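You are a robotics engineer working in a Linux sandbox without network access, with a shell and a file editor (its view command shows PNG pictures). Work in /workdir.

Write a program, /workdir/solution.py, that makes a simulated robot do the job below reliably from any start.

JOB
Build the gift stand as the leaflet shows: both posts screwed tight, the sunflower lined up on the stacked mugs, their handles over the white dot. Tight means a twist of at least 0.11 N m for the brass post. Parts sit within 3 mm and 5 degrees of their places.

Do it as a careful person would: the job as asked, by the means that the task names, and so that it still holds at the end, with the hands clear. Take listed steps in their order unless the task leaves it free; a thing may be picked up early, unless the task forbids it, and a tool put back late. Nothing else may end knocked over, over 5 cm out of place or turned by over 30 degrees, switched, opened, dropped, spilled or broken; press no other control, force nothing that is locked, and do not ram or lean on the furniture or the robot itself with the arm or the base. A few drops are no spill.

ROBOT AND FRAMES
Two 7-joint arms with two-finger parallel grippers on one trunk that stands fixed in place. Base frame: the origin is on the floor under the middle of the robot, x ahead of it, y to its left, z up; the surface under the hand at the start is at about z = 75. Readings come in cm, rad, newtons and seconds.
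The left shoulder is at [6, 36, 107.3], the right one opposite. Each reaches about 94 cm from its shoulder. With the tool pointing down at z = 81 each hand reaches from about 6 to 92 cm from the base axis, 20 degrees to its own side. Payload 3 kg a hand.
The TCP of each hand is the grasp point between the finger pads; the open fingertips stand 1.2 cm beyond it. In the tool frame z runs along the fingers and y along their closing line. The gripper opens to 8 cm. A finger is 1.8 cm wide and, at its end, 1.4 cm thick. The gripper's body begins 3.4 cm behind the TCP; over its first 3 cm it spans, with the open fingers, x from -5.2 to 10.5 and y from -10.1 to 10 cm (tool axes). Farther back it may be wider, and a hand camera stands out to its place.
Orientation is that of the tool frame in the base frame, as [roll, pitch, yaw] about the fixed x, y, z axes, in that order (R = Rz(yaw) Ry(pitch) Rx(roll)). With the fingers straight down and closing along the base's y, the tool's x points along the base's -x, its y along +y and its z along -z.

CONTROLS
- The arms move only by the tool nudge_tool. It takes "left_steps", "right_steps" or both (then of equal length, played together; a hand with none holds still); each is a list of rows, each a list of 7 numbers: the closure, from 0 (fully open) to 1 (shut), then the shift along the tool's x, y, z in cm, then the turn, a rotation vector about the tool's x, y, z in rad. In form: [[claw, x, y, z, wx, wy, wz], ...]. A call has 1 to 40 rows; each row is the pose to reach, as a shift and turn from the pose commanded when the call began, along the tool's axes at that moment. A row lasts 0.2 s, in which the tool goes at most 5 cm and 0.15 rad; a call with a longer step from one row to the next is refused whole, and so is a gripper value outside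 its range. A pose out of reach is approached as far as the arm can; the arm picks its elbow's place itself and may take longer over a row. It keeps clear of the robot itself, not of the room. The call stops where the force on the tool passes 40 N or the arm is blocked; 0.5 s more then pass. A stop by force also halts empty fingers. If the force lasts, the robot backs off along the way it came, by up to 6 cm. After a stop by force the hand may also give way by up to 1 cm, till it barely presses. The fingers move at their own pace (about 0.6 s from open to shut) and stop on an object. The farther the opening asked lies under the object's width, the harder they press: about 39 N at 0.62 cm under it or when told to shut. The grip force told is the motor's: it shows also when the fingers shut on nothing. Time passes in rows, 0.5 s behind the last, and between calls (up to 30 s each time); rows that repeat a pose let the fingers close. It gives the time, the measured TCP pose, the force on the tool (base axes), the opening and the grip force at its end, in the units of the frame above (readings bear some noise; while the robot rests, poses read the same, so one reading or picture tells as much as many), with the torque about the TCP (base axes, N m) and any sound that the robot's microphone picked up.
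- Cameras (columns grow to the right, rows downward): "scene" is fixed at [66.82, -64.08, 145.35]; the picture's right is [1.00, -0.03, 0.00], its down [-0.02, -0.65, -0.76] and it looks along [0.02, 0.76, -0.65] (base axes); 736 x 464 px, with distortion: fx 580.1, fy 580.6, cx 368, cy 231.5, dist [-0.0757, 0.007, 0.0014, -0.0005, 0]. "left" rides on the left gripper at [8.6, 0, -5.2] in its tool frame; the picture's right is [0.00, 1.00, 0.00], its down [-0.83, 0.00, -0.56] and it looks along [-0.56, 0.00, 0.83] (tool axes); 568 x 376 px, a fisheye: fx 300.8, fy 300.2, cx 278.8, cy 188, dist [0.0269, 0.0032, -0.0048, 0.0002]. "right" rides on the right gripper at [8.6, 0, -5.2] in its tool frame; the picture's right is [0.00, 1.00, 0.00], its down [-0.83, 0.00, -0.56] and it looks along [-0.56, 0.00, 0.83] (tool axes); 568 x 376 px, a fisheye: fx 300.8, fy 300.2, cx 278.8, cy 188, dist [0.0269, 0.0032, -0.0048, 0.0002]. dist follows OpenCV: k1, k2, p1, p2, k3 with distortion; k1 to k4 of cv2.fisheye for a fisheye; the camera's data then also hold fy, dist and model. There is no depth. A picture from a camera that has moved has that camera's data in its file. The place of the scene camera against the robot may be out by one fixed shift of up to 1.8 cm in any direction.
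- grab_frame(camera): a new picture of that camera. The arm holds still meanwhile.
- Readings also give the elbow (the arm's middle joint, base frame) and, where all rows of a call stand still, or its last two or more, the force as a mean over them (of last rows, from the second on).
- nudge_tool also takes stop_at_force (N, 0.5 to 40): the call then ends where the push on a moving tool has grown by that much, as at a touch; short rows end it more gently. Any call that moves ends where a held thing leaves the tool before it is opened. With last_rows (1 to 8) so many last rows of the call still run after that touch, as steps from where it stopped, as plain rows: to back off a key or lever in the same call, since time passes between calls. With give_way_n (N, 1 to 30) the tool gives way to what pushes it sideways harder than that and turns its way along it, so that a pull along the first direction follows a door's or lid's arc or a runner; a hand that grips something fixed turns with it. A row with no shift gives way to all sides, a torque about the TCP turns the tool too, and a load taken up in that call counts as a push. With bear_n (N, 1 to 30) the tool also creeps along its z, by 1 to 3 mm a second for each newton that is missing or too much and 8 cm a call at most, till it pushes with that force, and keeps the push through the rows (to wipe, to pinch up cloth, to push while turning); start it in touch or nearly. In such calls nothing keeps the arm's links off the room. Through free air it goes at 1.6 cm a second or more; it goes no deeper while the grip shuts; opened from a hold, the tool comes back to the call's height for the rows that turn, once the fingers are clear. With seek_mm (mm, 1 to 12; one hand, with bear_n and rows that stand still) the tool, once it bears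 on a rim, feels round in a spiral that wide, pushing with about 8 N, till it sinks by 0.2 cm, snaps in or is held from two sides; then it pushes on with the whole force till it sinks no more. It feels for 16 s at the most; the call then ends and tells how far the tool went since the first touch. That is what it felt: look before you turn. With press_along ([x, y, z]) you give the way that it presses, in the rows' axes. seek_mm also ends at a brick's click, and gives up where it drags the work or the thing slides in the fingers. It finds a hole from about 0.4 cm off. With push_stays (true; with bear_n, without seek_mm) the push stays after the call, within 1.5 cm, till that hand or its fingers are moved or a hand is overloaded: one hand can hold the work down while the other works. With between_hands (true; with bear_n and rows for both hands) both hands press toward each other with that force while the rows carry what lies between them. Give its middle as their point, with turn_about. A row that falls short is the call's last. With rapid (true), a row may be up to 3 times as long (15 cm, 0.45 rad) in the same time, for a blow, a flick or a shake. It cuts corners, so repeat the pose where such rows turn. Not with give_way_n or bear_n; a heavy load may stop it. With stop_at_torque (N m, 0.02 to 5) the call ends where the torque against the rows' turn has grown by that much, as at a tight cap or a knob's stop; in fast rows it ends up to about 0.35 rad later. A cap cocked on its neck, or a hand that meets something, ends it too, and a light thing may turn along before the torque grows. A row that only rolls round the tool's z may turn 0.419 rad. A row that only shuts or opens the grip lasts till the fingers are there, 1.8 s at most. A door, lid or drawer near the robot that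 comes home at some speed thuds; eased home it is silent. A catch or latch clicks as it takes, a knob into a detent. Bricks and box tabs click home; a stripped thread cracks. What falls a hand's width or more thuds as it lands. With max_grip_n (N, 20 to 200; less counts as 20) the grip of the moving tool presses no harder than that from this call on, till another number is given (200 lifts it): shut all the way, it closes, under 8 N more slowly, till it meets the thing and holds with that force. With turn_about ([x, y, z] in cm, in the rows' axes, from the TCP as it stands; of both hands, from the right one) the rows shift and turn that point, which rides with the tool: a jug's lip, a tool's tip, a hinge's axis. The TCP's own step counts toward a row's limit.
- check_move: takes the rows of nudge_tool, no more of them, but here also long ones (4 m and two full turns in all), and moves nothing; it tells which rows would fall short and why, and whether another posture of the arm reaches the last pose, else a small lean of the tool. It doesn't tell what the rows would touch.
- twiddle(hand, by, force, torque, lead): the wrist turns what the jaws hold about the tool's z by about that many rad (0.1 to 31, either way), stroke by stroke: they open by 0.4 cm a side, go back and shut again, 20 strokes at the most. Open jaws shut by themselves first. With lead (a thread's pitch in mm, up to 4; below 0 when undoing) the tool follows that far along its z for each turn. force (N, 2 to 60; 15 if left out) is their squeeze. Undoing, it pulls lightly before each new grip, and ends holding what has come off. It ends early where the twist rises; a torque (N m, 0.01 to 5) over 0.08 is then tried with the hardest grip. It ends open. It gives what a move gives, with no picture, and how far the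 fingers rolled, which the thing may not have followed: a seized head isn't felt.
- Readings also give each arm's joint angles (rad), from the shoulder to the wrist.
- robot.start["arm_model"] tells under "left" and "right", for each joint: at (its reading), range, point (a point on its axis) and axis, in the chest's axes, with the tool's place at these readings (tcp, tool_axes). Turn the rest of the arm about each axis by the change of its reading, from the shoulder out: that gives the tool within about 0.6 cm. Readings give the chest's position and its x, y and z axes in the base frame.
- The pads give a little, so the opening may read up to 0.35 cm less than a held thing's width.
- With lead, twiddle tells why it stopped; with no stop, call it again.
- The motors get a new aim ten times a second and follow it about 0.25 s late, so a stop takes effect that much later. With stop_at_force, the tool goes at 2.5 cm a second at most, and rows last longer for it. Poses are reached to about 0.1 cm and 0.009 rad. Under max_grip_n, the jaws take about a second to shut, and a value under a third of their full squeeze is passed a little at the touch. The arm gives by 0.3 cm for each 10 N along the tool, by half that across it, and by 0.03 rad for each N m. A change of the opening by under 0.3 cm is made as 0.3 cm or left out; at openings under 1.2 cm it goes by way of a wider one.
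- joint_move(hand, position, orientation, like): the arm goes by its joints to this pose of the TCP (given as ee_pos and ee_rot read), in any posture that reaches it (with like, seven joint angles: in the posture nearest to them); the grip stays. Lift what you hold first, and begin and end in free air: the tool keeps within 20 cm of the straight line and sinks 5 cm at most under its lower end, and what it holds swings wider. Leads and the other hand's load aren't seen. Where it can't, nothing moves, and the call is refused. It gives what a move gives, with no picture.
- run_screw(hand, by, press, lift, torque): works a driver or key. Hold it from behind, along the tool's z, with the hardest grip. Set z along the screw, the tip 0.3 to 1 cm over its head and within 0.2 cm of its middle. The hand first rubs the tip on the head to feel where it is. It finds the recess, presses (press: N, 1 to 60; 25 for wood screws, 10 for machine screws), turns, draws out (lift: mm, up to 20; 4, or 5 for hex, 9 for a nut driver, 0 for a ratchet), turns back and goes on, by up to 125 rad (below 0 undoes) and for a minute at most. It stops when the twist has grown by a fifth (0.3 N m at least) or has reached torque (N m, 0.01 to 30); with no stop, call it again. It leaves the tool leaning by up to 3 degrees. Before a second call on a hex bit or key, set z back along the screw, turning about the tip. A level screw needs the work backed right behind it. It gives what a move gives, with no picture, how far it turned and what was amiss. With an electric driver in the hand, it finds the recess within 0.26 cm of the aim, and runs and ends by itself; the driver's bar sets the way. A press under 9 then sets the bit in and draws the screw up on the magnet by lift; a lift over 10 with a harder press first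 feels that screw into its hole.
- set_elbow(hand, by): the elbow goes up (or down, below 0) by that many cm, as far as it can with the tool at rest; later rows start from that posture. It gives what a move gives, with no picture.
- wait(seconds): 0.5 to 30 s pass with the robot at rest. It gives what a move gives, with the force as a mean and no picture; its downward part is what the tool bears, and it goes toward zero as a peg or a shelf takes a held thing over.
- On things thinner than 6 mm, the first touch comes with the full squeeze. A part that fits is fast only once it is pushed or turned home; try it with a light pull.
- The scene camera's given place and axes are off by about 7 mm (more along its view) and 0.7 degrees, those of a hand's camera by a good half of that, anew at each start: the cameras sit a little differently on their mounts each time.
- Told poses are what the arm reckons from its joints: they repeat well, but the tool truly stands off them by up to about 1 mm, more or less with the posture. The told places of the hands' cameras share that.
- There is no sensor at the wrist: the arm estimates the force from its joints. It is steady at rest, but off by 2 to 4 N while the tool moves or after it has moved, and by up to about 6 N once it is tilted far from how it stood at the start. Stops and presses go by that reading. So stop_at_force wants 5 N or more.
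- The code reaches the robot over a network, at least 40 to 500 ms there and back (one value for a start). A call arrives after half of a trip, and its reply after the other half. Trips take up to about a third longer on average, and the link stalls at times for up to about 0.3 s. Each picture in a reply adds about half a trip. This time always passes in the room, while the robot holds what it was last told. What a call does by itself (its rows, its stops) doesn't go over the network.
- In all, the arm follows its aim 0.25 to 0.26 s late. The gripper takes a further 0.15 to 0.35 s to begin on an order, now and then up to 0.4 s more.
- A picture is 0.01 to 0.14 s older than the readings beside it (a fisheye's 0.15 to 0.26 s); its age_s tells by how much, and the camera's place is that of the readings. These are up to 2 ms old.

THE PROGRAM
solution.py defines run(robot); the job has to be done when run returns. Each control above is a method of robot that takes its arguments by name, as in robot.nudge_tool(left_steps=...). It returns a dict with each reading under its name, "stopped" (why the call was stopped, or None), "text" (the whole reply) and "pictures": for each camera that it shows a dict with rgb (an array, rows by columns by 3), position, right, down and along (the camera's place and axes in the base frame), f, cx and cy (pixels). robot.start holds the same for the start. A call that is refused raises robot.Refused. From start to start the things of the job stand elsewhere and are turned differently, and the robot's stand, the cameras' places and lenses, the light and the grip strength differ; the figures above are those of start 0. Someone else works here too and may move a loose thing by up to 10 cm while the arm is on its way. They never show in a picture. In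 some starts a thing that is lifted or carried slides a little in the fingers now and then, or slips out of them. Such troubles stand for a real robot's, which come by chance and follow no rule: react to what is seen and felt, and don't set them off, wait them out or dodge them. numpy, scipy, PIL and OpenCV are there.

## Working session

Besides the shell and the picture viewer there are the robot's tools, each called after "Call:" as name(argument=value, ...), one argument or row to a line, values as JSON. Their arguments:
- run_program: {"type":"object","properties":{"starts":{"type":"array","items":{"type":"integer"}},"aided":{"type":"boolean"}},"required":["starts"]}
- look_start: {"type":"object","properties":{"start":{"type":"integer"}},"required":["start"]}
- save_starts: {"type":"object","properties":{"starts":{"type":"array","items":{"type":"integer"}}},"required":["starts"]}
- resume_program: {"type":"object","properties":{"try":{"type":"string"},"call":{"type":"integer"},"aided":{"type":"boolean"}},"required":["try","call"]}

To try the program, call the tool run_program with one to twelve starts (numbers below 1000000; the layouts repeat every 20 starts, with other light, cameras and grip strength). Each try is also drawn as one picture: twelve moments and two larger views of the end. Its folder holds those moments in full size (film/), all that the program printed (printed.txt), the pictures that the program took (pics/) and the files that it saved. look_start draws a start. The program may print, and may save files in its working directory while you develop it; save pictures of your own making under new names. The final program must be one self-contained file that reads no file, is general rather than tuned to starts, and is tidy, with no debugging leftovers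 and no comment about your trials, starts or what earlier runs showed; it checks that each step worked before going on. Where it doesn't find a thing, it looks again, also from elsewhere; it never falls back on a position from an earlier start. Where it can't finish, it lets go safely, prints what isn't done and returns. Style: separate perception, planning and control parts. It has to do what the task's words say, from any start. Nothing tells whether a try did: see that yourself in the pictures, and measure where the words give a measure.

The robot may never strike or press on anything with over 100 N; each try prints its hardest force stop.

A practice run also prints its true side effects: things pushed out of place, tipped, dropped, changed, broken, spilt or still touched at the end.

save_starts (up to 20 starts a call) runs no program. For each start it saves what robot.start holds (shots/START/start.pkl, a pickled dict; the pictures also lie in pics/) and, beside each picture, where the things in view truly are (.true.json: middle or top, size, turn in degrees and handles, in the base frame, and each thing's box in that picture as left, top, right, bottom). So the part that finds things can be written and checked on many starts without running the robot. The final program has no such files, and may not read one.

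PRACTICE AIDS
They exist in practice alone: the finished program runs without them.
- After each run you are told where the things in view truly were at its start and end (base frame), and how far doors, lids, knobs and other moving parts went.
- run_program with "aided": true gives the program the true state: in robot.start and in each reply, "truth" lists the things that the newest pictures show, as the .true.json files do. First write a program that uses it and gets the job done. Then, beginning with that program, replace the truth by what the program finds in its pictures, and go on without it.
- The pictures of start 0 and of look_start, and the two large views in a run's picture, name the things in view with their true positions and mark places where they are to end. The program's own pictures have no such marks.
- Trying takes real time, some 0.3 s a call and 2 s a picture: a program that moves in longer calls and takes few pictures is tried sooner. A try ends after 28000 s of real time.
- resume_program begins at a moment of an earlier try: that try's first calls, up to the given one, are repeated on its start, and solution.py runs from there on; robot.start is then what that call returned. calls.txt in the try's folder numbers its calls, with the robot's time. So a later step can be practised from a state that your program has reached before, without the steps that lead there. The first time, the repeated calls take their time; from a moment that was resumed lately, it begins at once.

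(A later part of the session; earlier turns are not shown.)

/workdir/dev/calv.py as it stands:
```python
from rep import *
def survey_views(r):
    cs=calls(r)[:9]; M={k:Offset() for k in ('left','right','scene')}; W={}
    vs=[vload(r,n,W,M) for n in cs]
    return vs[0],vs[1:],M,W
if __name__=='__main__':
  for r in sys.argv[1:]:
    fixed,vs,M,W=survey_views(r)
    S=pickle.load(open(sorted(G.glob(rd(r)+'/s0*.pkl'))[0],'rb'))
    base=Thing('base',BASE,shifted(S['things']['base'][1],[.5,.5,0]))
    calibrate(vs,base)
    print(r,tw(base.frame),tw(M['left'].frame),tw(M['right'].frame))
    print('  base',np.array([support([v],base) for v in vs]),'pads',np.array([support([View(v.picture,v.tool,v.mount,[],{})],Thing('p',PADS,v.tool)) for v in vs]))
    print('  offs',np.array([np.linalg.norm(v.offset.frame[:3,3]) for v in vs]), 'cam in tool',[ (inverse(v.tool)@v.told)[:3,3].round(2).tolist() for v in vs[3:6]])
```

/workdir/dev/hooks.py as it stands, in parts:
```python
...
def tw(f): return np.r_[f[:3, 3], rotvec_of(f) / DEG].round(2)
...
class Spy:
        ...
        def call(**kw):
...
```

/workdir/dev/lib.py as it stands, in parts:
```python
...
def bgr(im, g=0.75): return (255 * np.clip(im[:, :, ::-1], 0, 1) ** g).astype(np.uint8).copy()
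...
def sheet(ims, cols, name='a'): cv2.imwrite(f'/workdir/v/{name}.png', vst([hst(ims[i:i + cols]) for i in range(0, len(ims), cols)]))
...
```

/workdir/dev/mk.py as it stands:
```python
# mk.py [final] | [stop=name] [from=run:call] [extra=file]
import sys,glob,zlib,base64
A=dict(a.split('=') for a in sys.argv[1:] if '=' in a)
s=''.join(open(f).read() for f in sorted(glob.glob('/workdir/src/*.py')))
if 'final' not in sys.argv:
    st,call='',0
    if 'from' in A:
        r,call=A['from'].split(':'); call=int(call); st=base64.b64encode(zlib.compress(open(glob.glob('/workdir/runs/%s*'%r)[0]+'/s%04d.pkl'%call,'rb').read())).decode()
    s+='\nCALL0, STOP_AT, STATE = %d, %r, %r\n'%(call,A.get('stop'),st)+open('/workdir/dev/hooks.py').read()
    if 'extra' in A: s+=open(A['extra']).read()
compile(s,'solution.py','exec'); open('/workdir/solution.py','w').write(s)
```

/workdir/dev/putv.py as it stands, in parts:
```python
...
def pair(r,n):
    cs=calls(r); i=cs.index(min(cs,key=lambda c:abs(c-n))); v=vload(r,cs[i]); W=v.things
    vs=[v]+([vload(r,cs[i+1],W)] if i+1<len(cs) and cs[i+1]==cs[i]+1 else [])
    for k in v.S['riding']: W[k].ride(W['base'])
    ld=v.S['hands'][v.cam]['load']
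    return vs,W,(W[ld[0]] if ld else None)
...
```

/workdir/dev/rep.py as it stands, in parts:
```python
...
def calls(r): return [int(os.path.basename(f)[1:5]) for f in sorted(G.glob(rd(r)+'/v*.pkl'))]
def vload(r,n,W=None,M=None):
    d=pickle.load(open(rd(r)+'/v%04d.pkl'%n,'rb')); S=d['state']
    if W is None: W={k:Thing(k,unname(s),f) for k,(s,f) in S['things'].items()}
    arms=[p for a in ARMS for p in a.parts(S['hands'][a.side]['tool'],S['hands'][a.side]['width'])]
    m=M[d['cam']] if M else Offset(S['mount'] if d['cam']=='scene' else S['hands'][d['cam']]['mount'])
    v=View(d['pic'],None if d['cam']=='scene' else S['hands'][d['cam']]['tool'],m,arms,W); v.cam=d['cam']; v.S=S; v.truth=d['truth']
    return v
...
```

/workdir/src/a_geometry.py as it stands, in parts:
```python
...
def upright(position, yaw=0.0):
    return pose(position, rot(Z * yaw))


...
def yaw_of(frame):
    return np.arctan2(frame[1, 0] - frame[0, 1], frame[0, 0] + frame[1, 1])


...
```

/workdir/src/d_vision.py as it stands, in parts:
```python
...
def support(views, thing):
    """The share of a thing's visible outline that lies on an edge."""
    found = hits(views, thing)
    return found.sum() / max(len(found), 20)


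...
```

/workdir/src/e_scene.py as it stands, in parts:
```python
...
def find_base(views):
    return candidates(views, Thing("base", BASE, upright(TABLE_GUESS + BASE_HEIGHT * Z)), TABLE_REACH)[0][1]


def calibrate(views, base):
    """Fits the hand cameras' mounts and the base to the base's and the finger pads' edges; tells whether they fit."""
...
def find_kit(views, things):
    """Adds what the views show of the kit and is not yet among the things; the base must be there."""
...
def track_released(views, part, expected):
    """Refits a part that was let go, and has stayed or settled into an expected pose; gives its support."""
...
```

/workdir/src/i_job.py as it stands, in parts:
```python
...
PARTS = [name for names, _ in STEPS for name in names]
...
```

```bash
cd /workdir && cat dev/rep.py dev/putv.py; cat /tmp/f2.txt | tail -1 | cut -c1-300
```

```text
from lib import *
import glob as G,os
SHAPES={k:v for k,v in list(globals().items()) if isinstance(v,Shape)}
def unname(n): return SHAPES[n] if isinstance(n,str) else Shape([Solid(*s) for s in n])
def rd(r): return sorted(G.glob('/workdir/runs/%s*'%r))[0] if not os.path.isdir('/workdir/runs/'+r) else '/workdir/runs/'+r
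def calls(r): return [int(os.path.basename(f)[1:5]) for f in sorted(G.glob(rd(r)+'/v*.pkl'))]
def vload(r,n,W=None,M=None):
    d=pickle.load(open(rd(r)+'/v%04d.pkl'%n,'rb')); S=d['state']
    if W is None: W={k:Thing(k,unname(s),f) for k,(s,f) in S['things'].items()}
    arms=[p for a in ARMS for p in a.parts(S['hands'][a.side]['tool'],S['hands'][a.side]['width'])]
    m=M[d['cam']] if M else Offset(S['mount'] if d['cam']=='scene' else S['hands'][d['cam']]['mount'])
    v=View(d['pic'],None if d['cam']=='scene' else S['hands'][d['cam']]['tool'],m,arms,W); v.cam=d['cam']; v.S=S; v.truth=d['truth']
    return v
def resid(pairs,key=lambda r:(round(float(r['radius']),2),round(float(r['centre'][2])//1.0),r['face'].any()),reach=3):
    D={}
    for v,t in pairs:
        tr=trace(v,t)
        if not len(tr.points): continue
        m,c=nearest_edges(v,tr,reach); sc=np.linalg.norm(tr.points-v.eye,axis=1)/v.lens[1]
        for i,mi,ci,s in zip(tr.rows,m,c,sc): D.setdefault(key(t.shape.outline[i]),[]).append((mi*s,ci,mi))
    for k in sorted(D):
        a=np.array(D[k]); g=a[a[:,1]>.3]
        print(k,len(a),'found %.2f'%(len(g)/len(a)),'med %.3f cm %.2f px'%(np.median(g[:,0]),np.median(g[:,2])) if len(g) else '',end=' | ')
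    print()
# putv.py run call [call...] : redo the look over the seat (hand view at call, scene view at the next) and draw the result
from rep import *
def pair(r,n):
    cs=calls(r); i=cs.index(min(cs,key=lambda c:abs(c-n))); v=vload(r,cs[i]); W=v.things
    vs=[v]+([vload(r,cs[i+1],W)] if i+1<len(cs) and cs[i+1]==cs[i]+1 else [])
    for k in v.S['riding']: W[k].ride(W['base'])
    ld=v.S['hands'][v.cam]['load']
    return vs,W,(W[ld[0]] if ld else None)
if __name__=='__main__':
  ims=[]
  for a in sys.argv[2:]:
    vs,W,p=pair(sys.argv[1],int(a)); B=W['base']; b0=B.frame
    s=track_stand(vs,B); print(a,'stand %.2f'%s,tw(B.frame),tw(inverse(b0)@B.frame)[:3],end=' ')
    if p: f=p.frame; s=track_held(vs,p); print(p.name,'%.2f'%s,tw(p.frame),tw(inverse(f)@p.frame),end='')
    print()
    for v in vs: ims.append(overlay(v,[t for t in W.values() if t is p or t is B or t.carrier is B],crop='all' if v.cam=='scene' else False,size=(568,376)))
  sheet(ims,4 if len(ims)>6 else 2 if len(ims)<5 else 3)
18 cpu 47 sim 887 teal[l az32 p20D 1.8 > l az30 p20D 1.5]; spoon 4[r az0 p25D 1.8 > r az0 p25D 1.4]
```

```bash
cd /workdir && cat > dev/surv.py <<'E'
# surv.py runs : redo the survey offline
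from calv import *
import cProfile,pstats
for r in sys.argv[1:]:
    if r[0]=='-': continue
    pr=cProfile.Profile(); '-p' in sys.argv and pr.enable()
    t=time.time(); fixed,vs,M,W=survey_views(r); base=find_base([fixed]); t1=time.time()
    ok=calibrate(vs,base); W['base']=base; t2=time.time(); find_kit(vs,W)
    print(r,ok,'%.2f'%support(vs,base),len(W),'cpu %.0f %.0f %.0f'%(t1-t,t2-t1,time.time()-t2),[n for n in PARTS if n not in W],'min support',sorted((round(float(support(vs,W[n])),2),n) for n in PARTS if n in W)[:3])
    if '-p' in sys.argv: pr.disable(); pstats.Stats(pr).sort_stats('tottime').print_stats(8)
E
./py dev/putv.py 022_start2 57 171 & ./py dev/surv.py 022_start2 -p | cut -c1-200 | grep -v '^$'; wait
```

```text
022_start2 True 1.00 21 cpu 5 5 224 [] min support [(0.52, 'coaster 2'), (0.55, 'coaster 1'), (0.56, 'coaster 3')]
         25230552 function calls (25218038 primitive calls) in 234.812 seconds
   Ordered by: internal time
   List reduced from 374 to 8 due to restriction <8>
   ncalls  tottime  percall  cumtime  percall filename:lineno(function)
      712  116.272    0.163  166.828    0.234 /workdir/src/d_vision.py:204(agreement)
    48356   31.841    0.001   31.841    0.001 {remap}
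  1218734   13.500    0.000   13.500    0.000 {method 'reduce' of 'numpy.ufunc' objects}
   137390    7.194    0.000   18.350    0.000 /workdir/src/b_shapes.py:32(hides)
   350012    5.148    0.000    5.373    0.000 /workdir/src/a_geometry.py:59(apply)
   137390    4.031    0.000    4.031    0.000 {method 'sort' of 'numpy.ndarray' objects}
  File "/workdir/dev/putv.py", line 12, in <module>
    vs,W,p=pair(sys.argv[1],int(a)); B=W['base']; b0=B.frame
           ~~~~^^^^^^^^^^^^^^^^^^^^
  File "/workdir/dev/putv.py", line 7, in pair
    ld=v.S['hands'][v.cam]['load']
       ~~~~~~~~~~~~^^^^^^^
KeyError: 'scene'
```

```bash
cd /workdir && ./py dev/putv.py 022_start2 56 170 254 && ./py - <<'E'
from putv import *
vs,W,p=pair('022_start2',63); p=W['post 1']; print(track_released(vs,p,upright(p.position+[.1,0,0],yaw_of(p.frame))),tw(p.frame))
E
./py dev/mk.py
```

```text
56 stand 0.89 [81.89  3.48 76.89  0.    0.   -0.01] [-0.02  0.05 -0.02] post 1 0.69 [85.48  8.6  79.07  0.13  0.24 15.  ] [ 0.06  0.01 -0.05 -0.07  0.13  0.05]
170 stand 0.83 [82.48  3.41 76.88  0.    0.   -0.93] [-0.02  0.15 -0.07] post 2 0.74 [85.98 -1.74 79.19 -0.09  0.38 -0.77] [-0.11  0.03  0.03 -0.06  0.47  0.05]
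254 stand 0.85 [82.85  3.28 76.9   0.    0.   -2.17] [ 0.35 -0.01  0.01] 
0.8556349861497681 [85.52  8.44 77.38 -0.2  -0.32 16.15]
```

Call:
run_program(
  starts=[0,1,2,4,7,10],
  aided=true,
)

```text
start 0: the program ran to its end; ended at 1118 s after 391 calls; force stops 0; side effects: none; picture: runs/026_start0/film.png
truly, at the start (base frame, cm): green stacking mug middle [78.1, 27.3, 77.5], turned 169.0 degrees; teal stacking mug middle [65.2, 9.7, 77.5], turned -80.0 degrees; blue stacking mug middle [89.7, 26.5, 77.5], turned 25.0 degrees; orange stacking mug middle [67.3, 23.1, 77.5], turned -113.0 degrees; bamboo bar middle [71.5, 3.5, 76.8], turned -90.0 degrees; sunflower coaster middle [63.2, 0.9, 78.9], turned 90.0 degrees; mocha spoon middle [64.9, -17.0, 80.6], turned -90.0 degrees; sunflower coaster middle [63.2, -2.4, 78.9], turned 90.0 degrees; mocha spoon middle [68.2, -17.0, 80.6], turned -90.0 degrees; sunflower coaster middle [63.2, -5.7, 78.9], turned 90.0 degrees; mocha spoon middle [71.5, -17.0, 80.6], turned -90.0 degrees; sunflower coaster middle [63.2, -8.9, 78.9], turned -90.0 degrees; mocha spoon middle [74.8, -17.0, 80.6], turned -90.0 degrees; brass post middle [81.8, -17.0, 85.7], turned -90.0 degrees; brass post middle [88.6, -17.0, 85.7], turned -90.0 degrees; cream tape roll middle [64.2, -30.7, 75.9], turned -90.0 degrees
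truly, at the end (base frame, cm): green stacking mug middle [85.2, 0.9, 79.0], turned -103.0 degrees; teal stacking mug middle [65.2, 9.7, 77.5], turned -80.0 degrees; blue stacking mug middle [89.7, 26.5, 77.5], turned 25.0 degrees; orange stacking mug middle [67.3, 23.1, 77.5], turned -113.0 degrees; bamboo bar middle [71.5, 3.5, 76.8], turned -90.0 degrees; sunflower coaster middle [63.2, 0.9, 78.9], turned 90.0 degrees; mocha spoon middle [64.9, -17.0, 80.6], turned -90.0 degrees; sunflower coaster middle [63.2, -2.4, 78.9], turned 90.0 degrees; mocha spoon middle [68.2, -17.0, 80.6], turned -90.0 degrees; sunflower coaster middle [63.2, -5.7, 78.9], turned 90.0 degrees; mocha spoon middle [71.5, -17.0, 80.6], turned -90.0 degrees; sunflower coaster middle [63.2, -8.9, 78.9], turned -90.0 degrees; mocha spoon middle [74.8, -17.0, 80.6], turned -90.0 degrees; brass post middle [91.3, 5.5, 87.3], turned -162.0 degrees; brass post middle [89.1, -4.2, 87.3], turned -57.0 degrees; tape spool middle [61.7, -41.0, 77.1], turned -90.0 degrees
#94 MISHAP a stroke on the post went wrong
#108 MISHAP a stroke on the post went wrong
#115 MISHAP the post 1 lies otherwise than planned
#135 MISHAP a stroke on the post went wrong
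#152 MISHAP a stroke on the post went wrong
#160 MISHAP the post 1 lies otherwise than planned
#341 MISHAP the left arm has no clear way
#349 MISHAP the left arm has no clear way
#357 MISHAP the left arm has no clear way
#365 MISHAP the left arm has no clear way
#373 MISHAP the left arm has no clear way
#381 MISHAP the left arm has no clear way
#389 MISHAP the left arm has no clear way
Stopped: the left arm has no clear way.
Not done: teal mug, blue mug, orange mug, coaster 1, coaster 2, coaster 3, coaster 4, bar, spoon 1, spoon 2, spoon 3, spoon 4.
calls 391 time 1117.5 cpu 352

start 1: the program ran to its end; ended at 526 s after 361 calls; force stops 0; side effects: none; picture: runs/026_start1/film.png
truly, at the start (base frame, cm): green stacking mug middle [78.0, 28.1, 77.5], turned -113.0 degrees; teal stacking mug middle [61.9, 15.1, 77.5], turned 140.0 degrees; blue stacking mug middle [89.4, 30.3, 77.5], turned 110.0 degrees; orange stacking mug middle [67.1, 27.1, 77.5], turned 91.0 degrees; bamboo bar middle [75.2, -7.4, 75.6], turned 179.0 degrees; sunflower coaster middle [63.2, 5.9, 78.9], turned 90.0 degrees; mocha spoon middle [64.9, -12.0, 80.6], turned -90.0 degrees; sunflower coaster middle [63.2, 2.6, 78.9], turned 90.0 degrees; mocha spoon middle [68.2, -12.0, 80.6], turned -90.0 degrees; sunflower coaster middle [63.2, -0.7, 78.9], turned 90.0 degrees; mocha spoon middle [71.5, -12.0, 80.6], turned -90.0 degrees; sunflower coaster middle [63.2, -4.0, 78.9], turned 90.0 degrees; mocha spoon middle [74.8, -12.0, 80.6], turned -90.0 degrees; brass post middle [81.8, -12.0, 85.7], turned -90.0 degrees; brass post middle [88.6, -12.0, 85.7], turned -90.0 degrees; cream tape roll middle [64.2, -25.7, 75.9], turned -90.0 degrees
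truly, at the end (base frame, cm): green stacking mug middle [78.0, 28.1, 77.5], turned -113.0 degrees; teal stacking mug middle [61.9, 15.1, 77.5], turned 140.0 degrees; blue stacking mug middle [89.4, 30.3, 77.5], turned 110.0 degrees; orange stacking mug middle [67.1, 27.1, 77.5], turned 91.0 degrees; bamboo bar middle [75.2, -7.4, 75.6], turned 179.0 degrees; sunflower coaster middle [63.2, 5.9, 78.9], turned 90.0 degrees; mocha spoon middle [64.9, -12.0, 80.6], turned -90.0 degrees; sunflower coaster middle [63.2, 2.6, 78.9], turned 90.0 degrees; mocha spoon middle [68.2, -12.0, 80.6], turned -90.0 degrees; sunflower coaster middle [63.2, -0.7, 78.9], turned 90.0 degrees; mocha spoon middle [71.5, -12.0, 80.6], turned -90.0 degrees; sunflower coaster middle [63.2, -4.0, 78.9], turned 90.0 degrees; mocha spoon middle [74.8, -12.0, 80.6], turned -90.0 degrees; brass post middle [90.0, 14.8, 77.1], turned -34.0 degrees; brass post middle [88.6, -12.0, 85.7], turned -90.0 degrees; tape spool middle [61.7, -43.0, 77.1], turned -90.0 degrees
#52 MISHAP the post 1 slipped out of the fingers
#106 MISHAP the post 1 was not found
#154 MISHAP the post 1 was not found
#205 MISHAP the post 1 was not found
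#256 MISHAP the post 1 was not found
#303 MISHAP the post 1 was not found
#359 MISHAP the post 1 was not found
Stopped: the post 1 was not found.
Not done: post 1, post 2, green mug, teal mug, blue mug, orange mug, coaster 1, coaster 2, coaster 3, coaster 4, bar, spoon 1, spoon 2, spoon 3, spoon 4.
calls 361 time 525.9 cpu 276

start 2: the program ran to its end; ended at 746 s after 276 calls; force stops 0; side effects: none; picture: runs/026_start2/film.png
truly, at the start (base frame, cm): green stacking mug middle [75.4, 25.5, 77.5], turned -100.0 degrees; teal stacking mug middle [65.2, 9.0, 77.5], turned -95.0 degrees; blue stacking mug middle [90.5, 22.8, 77.5], turned 82.0 degrees; orange stacking mug middle [62.8, 21.1, 77.5], turned -32.0 degrees; bamboo bar middle [71.5, 3.5, 76.8], turned -90.0 degrees; sunflower coaster middle [63.2, 0.9, 78.9], turned 90.0 degrees; mocha spoon middle [64.9, -17.0, 80.6], turned -90.0 degrees; sunflower coaster middle [63.2, -2.4, 78.9], turned 90.0 degrees; mocha spoon middle [68.2, -17.0, 80.6], turned -90.0 degrees; sunflower coaster middle [63.2, -5.7, 78.9], turned 90.0 degrees; mocha spoon middle [71.5, -17.0, 80.6], turned -90.0 degrees; sunflower coaster middle [63.2, -8.9, 78.9], turned -90.0 degrees; mocha spoon middle [74.8, -17.0, 80.6], turned -90.0 degrees; brass post middle [81.8, -17.0, 85.7], turned -90.0 degrees; brass post middle [88.6, -17.0, 85.7], turned -90.0 degrees; tape spool middle [61.7, -55.0, 77.1], turned -90.0 degrees
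truly, at the end (base frame, cm): green stacking mug middle [80.7, 2.7, 79.0], turned -91.0 degrees; teal stacking mug middle [80.7, 2.7, 83.5], turned -91.0 degrees; blue stacking mug middle [80.8, 2.7, 88.0], turned -91.0 degrees; orange stacking mug middle [62.8, 21.1, 77.5], turned -32.0 degrees; bamboo bar middle [71.5, 3.5, 76.8], turned -90.0 degrees; sunflower coaster middle [63.2, 0.9, 78.9], turned 90.0 degrees; mocha spoon middle [64.9, -17.0, 80.6], turned -90.0 degrees; sunflower coaster middle [63.2, -2.4, 78.9], turned 90.0 degrees; mocha spoon middle [68.2, -17.0, 80.6], turned -90.0 degrees; sunflower coaster middle [63.2, -5.7, 78.9], turned 90.0 degrees; mocha spoon middle [71.5, -17.0, 80.6], turned -90.0 degrees; sunflower coaster middle [63.2, -8.9, 78.9], turned -90.0 degrees; mocha spoon middle [74.8, -17.0, 80.6], turned -90.0 degrees; brass post middle [85.8, 8.5, 87.3], turned -151.0 degrees; brass post middle [85.7, -1.5, 87.3], turned -60.0 degrees; tape spool middle [61.7, -41.0, 77.1], turned -90.0 degrees
#271 MISHAP the left arm has no clear way
#271 MISHAP the left arm has no clear way
Stopped: the left arm has no clear way.
Not done: blue mug, orange mug, coaster 1, coaster 2, coaster 3, coaster 4, bar, spoon 1, spoon 2, spoon 3, spoon 4.
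calls 276 time 745.6 cpu 313

start 4: the program ran to its end; ended at 629 s after 198 calls; force stops 0; side effects: none; picture: runs/026_start4/film.png
truly, at the start (base frame, cm): green stacking mug middle [79.5, 23.6, 77.5], turned -42.0 degrees; teal stacking mug middle [62.7, 9.6, 77.5], turned 107.0 degrees; blue stacking mug middle [89.1, 24.5, 77.5], turned 83.0 degrees; orange stacking mug middle [61.4, 24.9, 77.5], turned -72.0 degrees; bamboo bar middle [71.5, 3.5, 76.8], turned -90.0 degrees; sunflower coaster middle [63.2, 0.9, 78.9], turned 90.0 degrees; mocha spoon middle [64.9, -17.0, 80.6], turned -90.0 degrees; sunflower coaster middle [63.2, -2.4, 78.9], turned 90.0 degrees; mocha spoon middle [68.2, -17.0, 80.6], turned -90.0 degrees; sunflower coaster middle [63.2, -5.7, 78.9], turned 90.0 degrees; mocha spoon middle [71.5, -17.0, 80.6], turned -90.0 degrees; sunflower coaster middle [63.2, -8.9, 78.9], turned -90.0 degrees; mocha spoon middle [74.8, -17.0, 80.6], turned -90.0 degrees; brass post middle [81.8, -17.0, 85.7], turned -90.0 degrees; brass post middle [88.6, -17.0, 85.7], turned -90.0 degrees; cream tape roll middle [64.2, -30.7, 75.9], turned -90.0 degrees
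truly, at the end (base frame, cm): green stacking mug middle [80.6, 2.7, 79.0], turned -91.0 degrees; teal stacking mug middle [62.7, 9.6, 77.5], turned 107.0 degrees; blue stacking mug middle [89.1, 24.5, 77.5], turned 83.0 degrees; orange stacking mug middle [61.4, 24.9, 77.5], turned -72.0 degrees; bamboo bar middle [71.5, 3.5, 76.8], turned -90.0 degrees; sunflower coaster middle [63.2, 0.9, 78.9], turned 90.0 degrees; mocha spoon middle [64.9, -17.0, 80.6], turned -90.0 degrees; sunflower coaster middle [63.2, -2.4, 78.9], turned 90.0 degrees; mocha spoon middle [68.2, -17.0, 80.6], turned -90.0 degrees; sunflower coaster middle [63.2, -5.7, 78.9], turned 90.0 degrees; mocha spoon middle [71.5, -17.0, 80.6], turned -90.0 degrees; sunflower coaster middle [63.2, -8.9, 78.9], turned -90.0 degrees; mocha spoon middle [74.8, -17.0, 80.6], turned -90.0 degrees; brass post middle [85.7, 8.5, 87.3], turned -143.0 degrees; brass post middle [85.6, -1.5, 87.3], turned -60.0 degrees; tape spool middle [61.7, -41.0, 77.1], turned -90.0 degrees
#193 MISHAP the left arm has no clear way
#193 MISHAP the left arm has no clear way
Stopped: the left arm has no clear way.
Not done: green mug, teal mug, blue mug, orange mug, coaster 1, coaster 2, coaster 3, coaster 4, bar, spoon 1, spoon 2, spoon 3, spoon 4.
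calls 198 time 628.6 cpu 275

start 7: the program ran to its end; ended at 32 s after 17 calls; force stops 0; side effects: none; picture: runs/026_start7/film.png
truly, at the start (base frame, cm): green stacking mug middle [82.2, 33.3, 77.5], turned 89.0 degrees; teal stacking mug middle [62.9, 22.2, 77.5], turned -122.0 degrees; blue stacking mug middle [91.7, 33.7, 77.5], turned 157.0 degrees; orange stacking mug middle [67.2, 33.5, 77.5], turned -161.0 degrees; bamboo bar middle [71.5, 15.5, 76.8], turned -91.0 degrees; sunflower coaster middle [63.2, 10.9, 78.9], turned 90.0 degrees; mocha spoon middle [64.9, -7.0, 80.6], turned -90.0 degrees; sunflower coaster middle [63.2, 7.6, 78.9], turned 90.0 degrees; mocha spoon middle [68.2, -7.0, 80.6], turned -90.0 degrees; sunflower coaster middle [63.2, 4.3, 78.9], turned 90.0 degrees; mocha spoon middle [71.5, -7.0, 80.6], turned -90.0 degrees; sunflower coaster middle [63.2, 1.0, 78.9], turned 90.0 degrees; mocha spoon middle [74.8, -7.0, 80.6], turned -90.0 degrees; brass post middle [81.8, -7.0, 85.7], turned -90.0 degrees; brass post middle [88.6, -7.0, 85.7], turned -90.0 degrees; cream tape roll middle [64.2, -20.7, 75.9], turned -90.0 degrees
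truly, at the end (base frame, cm): green stacking mug middle [82.2, 33.3, 77.5], turned 89.0 degrees; teal stacking mug middle [62.9, 22.2, 77.5], turned -122.0 degrees; blue stacking mug middle [91.7, 33.7, 77.5], turned 157.0 degrees; orange stacking mug middle [67.2, 33.5, 77.5], turned -161.0 degrees; bamboo bar middle [71.5, 15.5, 76.8], turned -91.0 degrees; sunflower coaster middle [63.2, 10.9, 78.9], turned 90.0 degrees; mocha spoon middle [64.9, -7.0, 80.6], turned -90.0 degrees; sunflower coaster middle [63.2, 7.6, 78.9], turned 90.0 degrees; mocha spoon middle [68.2, -7.0, 80.6], turned -90.0 degrees; sunflower coaster middle [63.2, 4.3, 78.9], turned 90.0 degrees; mocha spoon middle [71.5, -7.0, 80.6], turned -90.0 degrees; sunflower coaster middle [63.2, 1.0, 78.9], turned 90.0 degrees; mocha spoon middle [74.8, -7.0, 80.6], turned -90.0 degrees; brass post middle [81.8, -7.0, 85.7], turned -90.0 degrees; brass post middle [88.6, -7.0, 85.7], turned -90.0 degrees; slate stand base middle [81.9, 13.5, 76.6], turned -90.0 degrees
#17 MISHAP the left arm has no clear way
Stopped: the left arm has no clear way.
Not done: post 1, post 2, green mug, teal mug, blue mug, orange mug, coaster 1, coaster 2, coaster 3, coaster 4, bar, spoon 1, spoon 2, spoon 3, spoon 4.
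calls 17 time 31.4 cpu 9

start 10: the program ran to its end; ended at 815 s after 304 calls; force stops 0; side effects: none; picture: runs/026_start10/film.png
truly, at the start (base frame, cm): green stacking mug middle [75.9, 23.9, 77.5], turned -55.0 degrees; teal stacking mug middle [61.5, 6.6, 77.5], turned 164.0 degrees; blue stacking mug middle [90.2, 22.3, 77.5], turned -108.0 degrees; orange stacking mug middle [65.7, 17.0, 77.5], turned -9.0 degrees; bamboo bar middle [77.5, -22.8, 75.6], turned -171.0 degrees; sunflower coaster middle [63.2, 0.9, 78.9], turned 90.0 degrees; mocha spoon middle [64.9, -17.0, 80.6], turned -90.0 degrees; sunflower coaster middle [63.2, -2.4, 78.9], turned 90.0 degrees; mocha spoon middle [68.2, -17.0, 80.6], turned -90.0 degrees; sunflower coaster middle [63.2, -5.7, 78.9], turned 90.0 degrees; mocha spoon middle [71.5, -17.0, 80.6], turned -90.0 degrees; sunflower coaster middle [63.2, -9.0, 78.9], turned 90.0 degrees; mocha spoon middle [74.8, -17.0, 80.6], turned -90.0 degrees; brass post middle [81.8, -17.0, 85.7], turned -90.0 degrees; brass post middle [88.6, -17.0, 85.7], turned -90.0 degrees; tape spool middle [61.7, -55.0, 77.1], turned -90.0 degrees
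truly, at the end (base frame, cm): green stacking mug middle [80.9, 2.6, 79.0], turned -91.0 degrees; teal stacking mug middle [62.3, 6.1, 77.5], turned -103.0 degrees; blue stacking mug middle [90.2, 22.3, 77.5], turned -108.0 degrees; orange stacking mug middle [65.7, 17.0, 77.5], turned -9.0 degrees; bamboo bar middle [77.5, -22.8, 75.6], turned -171.0 degrees; sunflower coaster middle [63.2, 0.6, 78.9], turned 90.0 degrees; mocha spoon middle [64.9, -17.0, 80.6], turned -90.0 degrees; sunflower coaster middle [63.1, -2.1, 78.9], turned -90.0 degrees; mocha spoon middle [68.2, -17.0, 80.6], turned -90.0 degrees; sunflower coaster middle [63.2, -5.7, 78.9], turned 90.0 degrees; mocha spoon middle [71.5, -17.0, 80.6], turned -90.0 degrees; sunflower coaster middle [63.2, -9.0, 78.9], turned 90.0 degrees; mocha spoon middle [74.8, -17.0, 80.6], turned -90.0 degrees; brass post middle [86.1, 8.5, 87.3], turned -150.0 degrees; brass post middle [86.0, -1.5, 87.3], turned -60.0 degrees; tape spool middle [61.7, -41.0, 77.1], turned -90.0 degrees
#227 MISHAP the left arm has no clear way
#299 MISHAP the teal mug does not go into its seat
Stopped: the teal mug does not go into its seat.
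Not done: teal mug, blue mug, orange mug, coaster 1, coaster 2, coaster 3, coaster 4, bar, spoon 1, spoon 2, spoon 3, spoon 4.
calls 304 time 814.7 cpu 324
```

```bash
cd /workdir && echo == 7; tail -9 runs/026_start7/log.txt | cut -c1-330 | awk 'NR<=2 || NR>7'; echo == 4; tail -14 runs/026_start4/log.txt | cut -c1-260; echo == 1; sed -n '/approach post 1/,/MISHAP/p' runs/026_start1/log.txt | cut -c1-300
```

```text
== 7
#2 2s     l 7 c0.00  [46.04, 40.97, 105.98] F [-1.4, -2.2, -1.5] T [0.08, -0.19, -0.04] w 8.0 
#4 7s     r 14 c0.00  [46.03, -41.06, 105.95] F [0.3, 1.1, -1.1] T [-0.19, 0.31, 0.1] w 8.0 
== 4
#186 596s     l 10 c0.00 {'stop_at_force': 8.0} [78.88, 24.05, 79.1] F [-0.7, -3.0, -0.6] T [0.23, -0.18, 0.03] w 8.0 
#187 598s     l 1 c1.00  [78.88, 24.01, 79.11] F [-0.3, -1.7, -1.1] T [0.21, -0.18, 0.05] w 5.38 
#188 600s     l 5 c1.00 {'stop_at_force': 15.0} [78.88, 24.05, 81.06] F [-0.1, -1.9, -2.5] T [0.31, -0.1, -0.06] w 5.38 
#188 600s put green mug l az39 p42U w5.5 s2.0 [ 80.67   3.5   76.44  -0.    -0.   -90.61] w 5.38
#190 606s     l 17 c1.00  [80.71, 3.56, 82.15] F [-0.8, -1.3, -2.9] T [0.07, -0.23, 0.28] w 5.38 
#193 607s stand 0.72 [81.97  3.5  76.94  0.    0.   -0.63] TRUE [82.0, 3.5, 76.6] yaw -91.0 tilt 0 z [75.0, 78.2]
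#193 607s held green mug 0.86 [ 80.79   3.61  78.03  -0.29   0.13 140.59] moved [   0.01    0.02    0.01    0.44   -0.14 -129.07] TRUE [80.8, 2.8, 80.6] yaw -90.0 tilt 0 z [78.1, 83.1]
#193 607s MISHAP the left arm has no clear way
#193 607s put green mug l az88 p42U w5.5 s2.4 [ 78.9   24.08  74.95   0.09  -0.27 -41.44] w 5.38
#193 607s MISHAP the left arm has no clear way
#194 618s     l 8 c1.00 {'stop_at_force': 6.0} [80.63, 3.56, 80.89] F [-1.1, -0.4, -2.0] T [0.0, -0.14, 0.35] w 5.38 stopped in row 5 (left hand): force
#195 620s     l 1 c0.20  [80.67, 3.55, 81.0] F [-0.8, -0.4, -1.2] T [0.0, -0.29, 0.19] w 6.38 
#196 623s     l 11 c0.20 {'stop_at_force': 10.0} [80.7, 3.53, 85.95] F [-0.4, -0.8, -2.8] T [0.0, -0.06, 0.08] w 6.38 
#198 629s     l 21 c0.20  [46.02, 41.09, 106.02] F [-0.8, -1.4, -1.6] T [0.21, -0.14, 0.06] w 6.38 
== 1
#41 63s approach post 1 l az-12 p40U w2.1 s2.0
#42 94s     l 1 c0.44  [45.96, 40.98, 106.07] F [0.1, 0.5, 0.6] T [-0.04, -0.07, -0.11] w 4.51 
#44 100s     l 22 c0.44  [78.39, -11.33, 97.58] F [0.2, -1.0, -0.3] T [0.23, 0.0, -0.23] w 4.51 
#46 101s resting post 1 0.98 [ 81.8  -12.02  75.36  -0.04  -0.23 -11.63] moved [-0.01  0.01 -0.   -0.05 -0.04 -0.  ] TRUE [81.8, -12.0, 85.7] yaw -90.0 tilt 0 z [75.4, 96.0]
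#47 102s     l 1 c0.44  [78.41, -11.3, 97.61] F [0.2, -0.7, -0.2] T [0.2, 0.03, -0.27] w 4.51 
#48 105s     l 11 c0.44 {'stop_at_force': 8.0} [81.58, -11.98, 93.8] F [-0.2, 0.0, 0.2] T [0.04, 0.07, -0.34] w 4.51 
#49 107s     l 1 c1.00  [81.57, -11.99, 93.8] F [-0.3, -0.4, 0.4] T [0.1, 0.06, -0.3] w 2.13 
#50 110s     l 11 c1.00 {'stop_at_force': 15.0} [81.6, -12.01, 98.83] F [-1.3, -0.6, -1.8] T [0.17, -0.04, -0.36] w 2.13 
#50 110s put post 1 l az45 p40U w2.1 s2.1 [85.5  13.45 76.96 -0.05  0.05 44.98] w 2.13
#52 113s     l 16 c1.00  [84.98, 10.77, 101.72] F [-2.2, 0.3, 1.6] T [0.05, -0.05, -0.36] w 0.0 stopped in row 12 (left hand): the held thing left the tool; the commanded pose is now the measured one
#52 113s MISHAP the post 1 slipped out of the fingers
```

```bash
cd /workdir && sed -n '/released post/,$p' runs/026_start0/log.txt | head -48 | cut -c1-200
```

```text
#66 150s released post 1 0.80 off [-0.04  0.    0.    0.15 -0.21  0.02] TRUE [85.5, 8.5, 87.7] yaw -150.0 tilt 0 z [77.4, 98.0]
#66 150s STEP post 1 cpu 250
#66 150s approach post 1 l az30 p25D w2.1 s2.3
#68 157s     r 22 c0.57  [45.9, -40.96, 106.06] F [0.9, 1.7, 0.3] T [-0.11, 0.0, 0.11] w 3.43 
#69 158s     l 1 c0.44  [46.02, 40.99, 105.97] F [-0.3, -0.4, 0.2] T [-0.06, -0.07, 0.11] w 4.51 
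#71 163s     l 19 c0.44  [69.04, 20.31, 102.52] F [0.5, -0.2, 0.3] T [-0.12, -0.02, 0.14] w 4.51 
#72 166s     l 13 c0.44  [83.47, 7.29, 100.41] F [-1.0, -0.4, 0.2] T [-0.02, -0.16, 0.13] w 4.51 
#75 168s stand 0.78 [82.01  3.46 77.    0.    0.    0.15] TRUE [81.9, 3.5, 76.6] yaw -90.0 tilt 0 z [75.0, 78.2]
#76 169s     l 1 c0.44  [83.56, 7.33, 100.39] F [-0.6, 0.1, 0.3] T [-0.16, -0.1, 0.17] w 4.51 
#77 172s     l 10 c0.44 {'stop_at_force': 8.0} [85.43, 8.33, 95.84] F [-0.3, -1.7, 1.7] T [0.01, -0.12, 0.21] w 4.51 
#79 176s     l 15 c1.00  [85.49, 8.59, 95.86] F [2.8, 2.9, 0.5] T [0.18, 0.05, -0.07] w 2.14 
#80 183s     l 28 c1.00  [85.49, 8.64, 95.93] F [-2.1, 3.4, 1.5] T [0.03, -0.08, -0.02] w 2.14 
#81 190s     l 28 c1.00  [85.48, 8.65, 95.87] F [2.9, 1.5, 0.2] T [0.2, -0.12, 0.07] w 2.14 
#82 198s     l 28 c1.00  [85.51, 8.62, 95.88] F [-0.1, 3.9, 0.2] T [0.09, 0.05, 0.06] w 2.14 
#83 205s     l 28 c1.00  [85.5, 8.6, 95.88] F [4.0, 1.9, 0.8] T [0.23, 0.08, -0.06] w 2.14 
#84 212s     l 28 c1.00  [85.57, 8.69, 95.87] F [1.9, 3.2, 1.2] T [0.26, -0.09, 0.08] w 2.12 
#85 220s     l 28 c1.00  [85.56, 8.67, 95.91] F [3.6, 2.5, -0.1] T [0.15, 0.12, -0.06] w 2.12 
#86 228s     l 28 c1.00  [85.56, 8.69, 95.88] F [3.1, 2.6, 0.7] T [0.19, 0.15, 0.02] w 2.12 
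#87 235s     l 28 c1.00  [85.58, 8.69, 95.89] F [3.7, 3.0, 1.1] T [0.28, 0.19, 0.09] w 2.12 
#88 243s     l 28 c1.00  [85.63, 8.67, 95.89] F [4.4, 4.0, 1.1] T [0.25, -0.03, 0.03] w 2.12 
#89 252s     l 28 c1.00  [85.64, 8.8, 95.97] F [5.3, 2.6, 2.4] T [0.44, -0.24, 0.06] w 2.12 
#90 260s     l 28 c1.00  [85.68, 8.9, 95.91] F [3.4, 7.5, 1.2] T [0.11, 0.04, 0.04] w 2.12 
#91 268s     l 28 c1.00  [85.72, 8.93, 95.96] F [5.1, 6.6, 1.4] T [0.38, 0.11, 0.04] w 2.12 
#92 276s     l 28 c1.00  [85.71, 9.02, 96.03] F [4.5, 7.1, 2.1] T [0.17, -0.05, 0.01] w 2.12 
#93 285s     l 28 c1.00  [85.72, 9.04, 96.05] F [4.8, 8.2, 2.3] T [0.31, -0.18, 0.15] w 2.12 
#94 293s     l 28 c1.00  [85.8, 9.11, 96.07] F [4.7, 8.7, 3.6] T [0.27, -0.16, 0.29] w 2.09 
#94 293s SHORT [0.62 0.02] ['left_joint angles: [0.014, 1.009, 0.482, 0.991, -0.127, 0.88, -0.749]', 'right_joint angles: [-0.407, -0.449, 0.269, 2.541, 0.131, 1.037, -2.991]', "left joints allow a tu
#94 293s MISHAP a stroke on the post went wrong
#95 295s     l 1 c0.44  [85.81, 9.15, 96.02] F [0.3, -0.8, 0.3] T [0.12, 0.02, 0.16] w 4.51 
#96 298s     l 10 c0.44 {'stop_at_force': 10.0} [84.47, 10.36, 100.44] F [-0.6, -0.3, 1.2] T [0.1, -0.08, -0.03] w 4.51 
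#96 298s SHORT [0.66 0.02] ['left_joint angles: [-0.038, 0.894, 0.506, 1.093, -0.103, 0.909, -0.763]', 'right_joint angles: [-0.407, -0.449, 0.269, 2.541, 0.131, 1.037, -2.991]', "left joints allow a 
#96 298s STEP post 1 cpu 252
#96 298s approach post 1 l az30 p35D w2.1 s2.4
#98 302s     l 15 c0.44  [83.02, 6.93, 100.03] F [0.0, -0.2, 2.1] T [-0.23, -0.02, 0.2] w 4.51 
#101 304s stand 0.72 [83.01  3.4  76.99  0.    0.    0.93] TRUE [83.0, 3.5, 76.6] yaw -89.0 tilt 0 z [75.0, 78.2]
#102 306s     l 1 c0.44  [83.84, 6.87, 100.06] F [-1.1, -0.4, 1.5] T [-0.2, -0.2, 0.1] w 4.51 
#103 308s     l 10 c0.44 {'stop_at_force': 8.0} [86.34, 8.42, 95.86] F [-0.7, 0.3, 1.6] T [-0.15, -0.22, 0.1] w 4.51 
#105 313s     l 15 c1.00  [86.57, 8.79, 95.95] F [2.1, 2.3, 1.6] T [0.34, 0.08, 0.4] w 2.12 
#106 321s     l 28 c1.00  [86.66, 8.9, 95.98] F [4.6, 3.8, 2.0] T [0.4, 0.07, 0.2] w 2.09 
#107 329s     l 28 c1.00  [86.68, 8.99, 96.09] F [4.6, 5.3, 1.1] T [0.33, -0.12, 0.39] w 2.09 
#108 337s     l 28 c1.00  [86.46, 8.86, 96.0] F [-1.0, 2.7, 1.0] T [0.07, -0.02, 0.13] w 0.0 stopped in row 27 (left hand): the held thing left the tool; the commanded pose is now the measured one
#108 337s MISHAP a stroke on the post went wrong
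#109 338s     l 1 c0.44  [86.5, 8.83, 96.01] F [0.2, -0.8, 1.7] T [0.25, 0.12, 0.11] w 4.51 
#110 342s     l 11 c0.44 {'stop_at_force': 10.0} [84.4, 10.87, 100.07] F [-0.3, 0.5, 1.3] T [0.16, 0.04, 0.12] w 4.51 
#110 342s STEP post 1 cpu 253
#110 342s approach post 1 l az31 p35D w2.1 s1.8
#112 346s     l 14 c0.44  [83.97, 7.1, 100.15] F [-0.3, -1.9, 1.0] T [-0.08, -0.19, 0.25] w 4.51 
#115 348s stand 0.74 [84.92  2.93 76.99  0.    0.   -4.62] TRUE [84.8, 3.0, 76.6] yaw -95.0 tilt 0 z [75.0, 78.2]
```

```bash
cd /workdir && grep -v "^#[0-9]* [0-9]*s     [lr]" runs/026_start7/log.txt | cut -c1-420 | head -3; cat > dev/see.py <<'E'
# see.py run call... [-s scale] : raw pictures of saved views
from rep import *
a=sys.argv[2:]; cs=calls(sys.argv[1]); ims=[]
for n in a:
    v=vload(sys.argv[1],min(cs,key=lambda c:abs(c-int(n)))); ims.append(cv2.resize(bgr(v.image),(568,376)))
sheet(ims,2 if len(ims)<5 else 3)
E
ls runs/026_start1/ | grep v00 | tr '\n' ' '; ./py dev/see.py 026_start1 57 58 62 67
```

```text
#17 31s MISHAP the left arm has no clear way
v0005.pkl v0009.pkl v0013.pkl v0017.pkl v0021.pkl v0027.pkl v0031.pkl v0035.pkl v0039.pkl v0046.pkl v0057.pkl v0058.pkl v0064.pkl v0065.pkl v0071.pkl v0072.pkl v0077.pkl v0078.pkl v0084.pkl v0085.pkl v0092.pkl v0093.pkl 
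```

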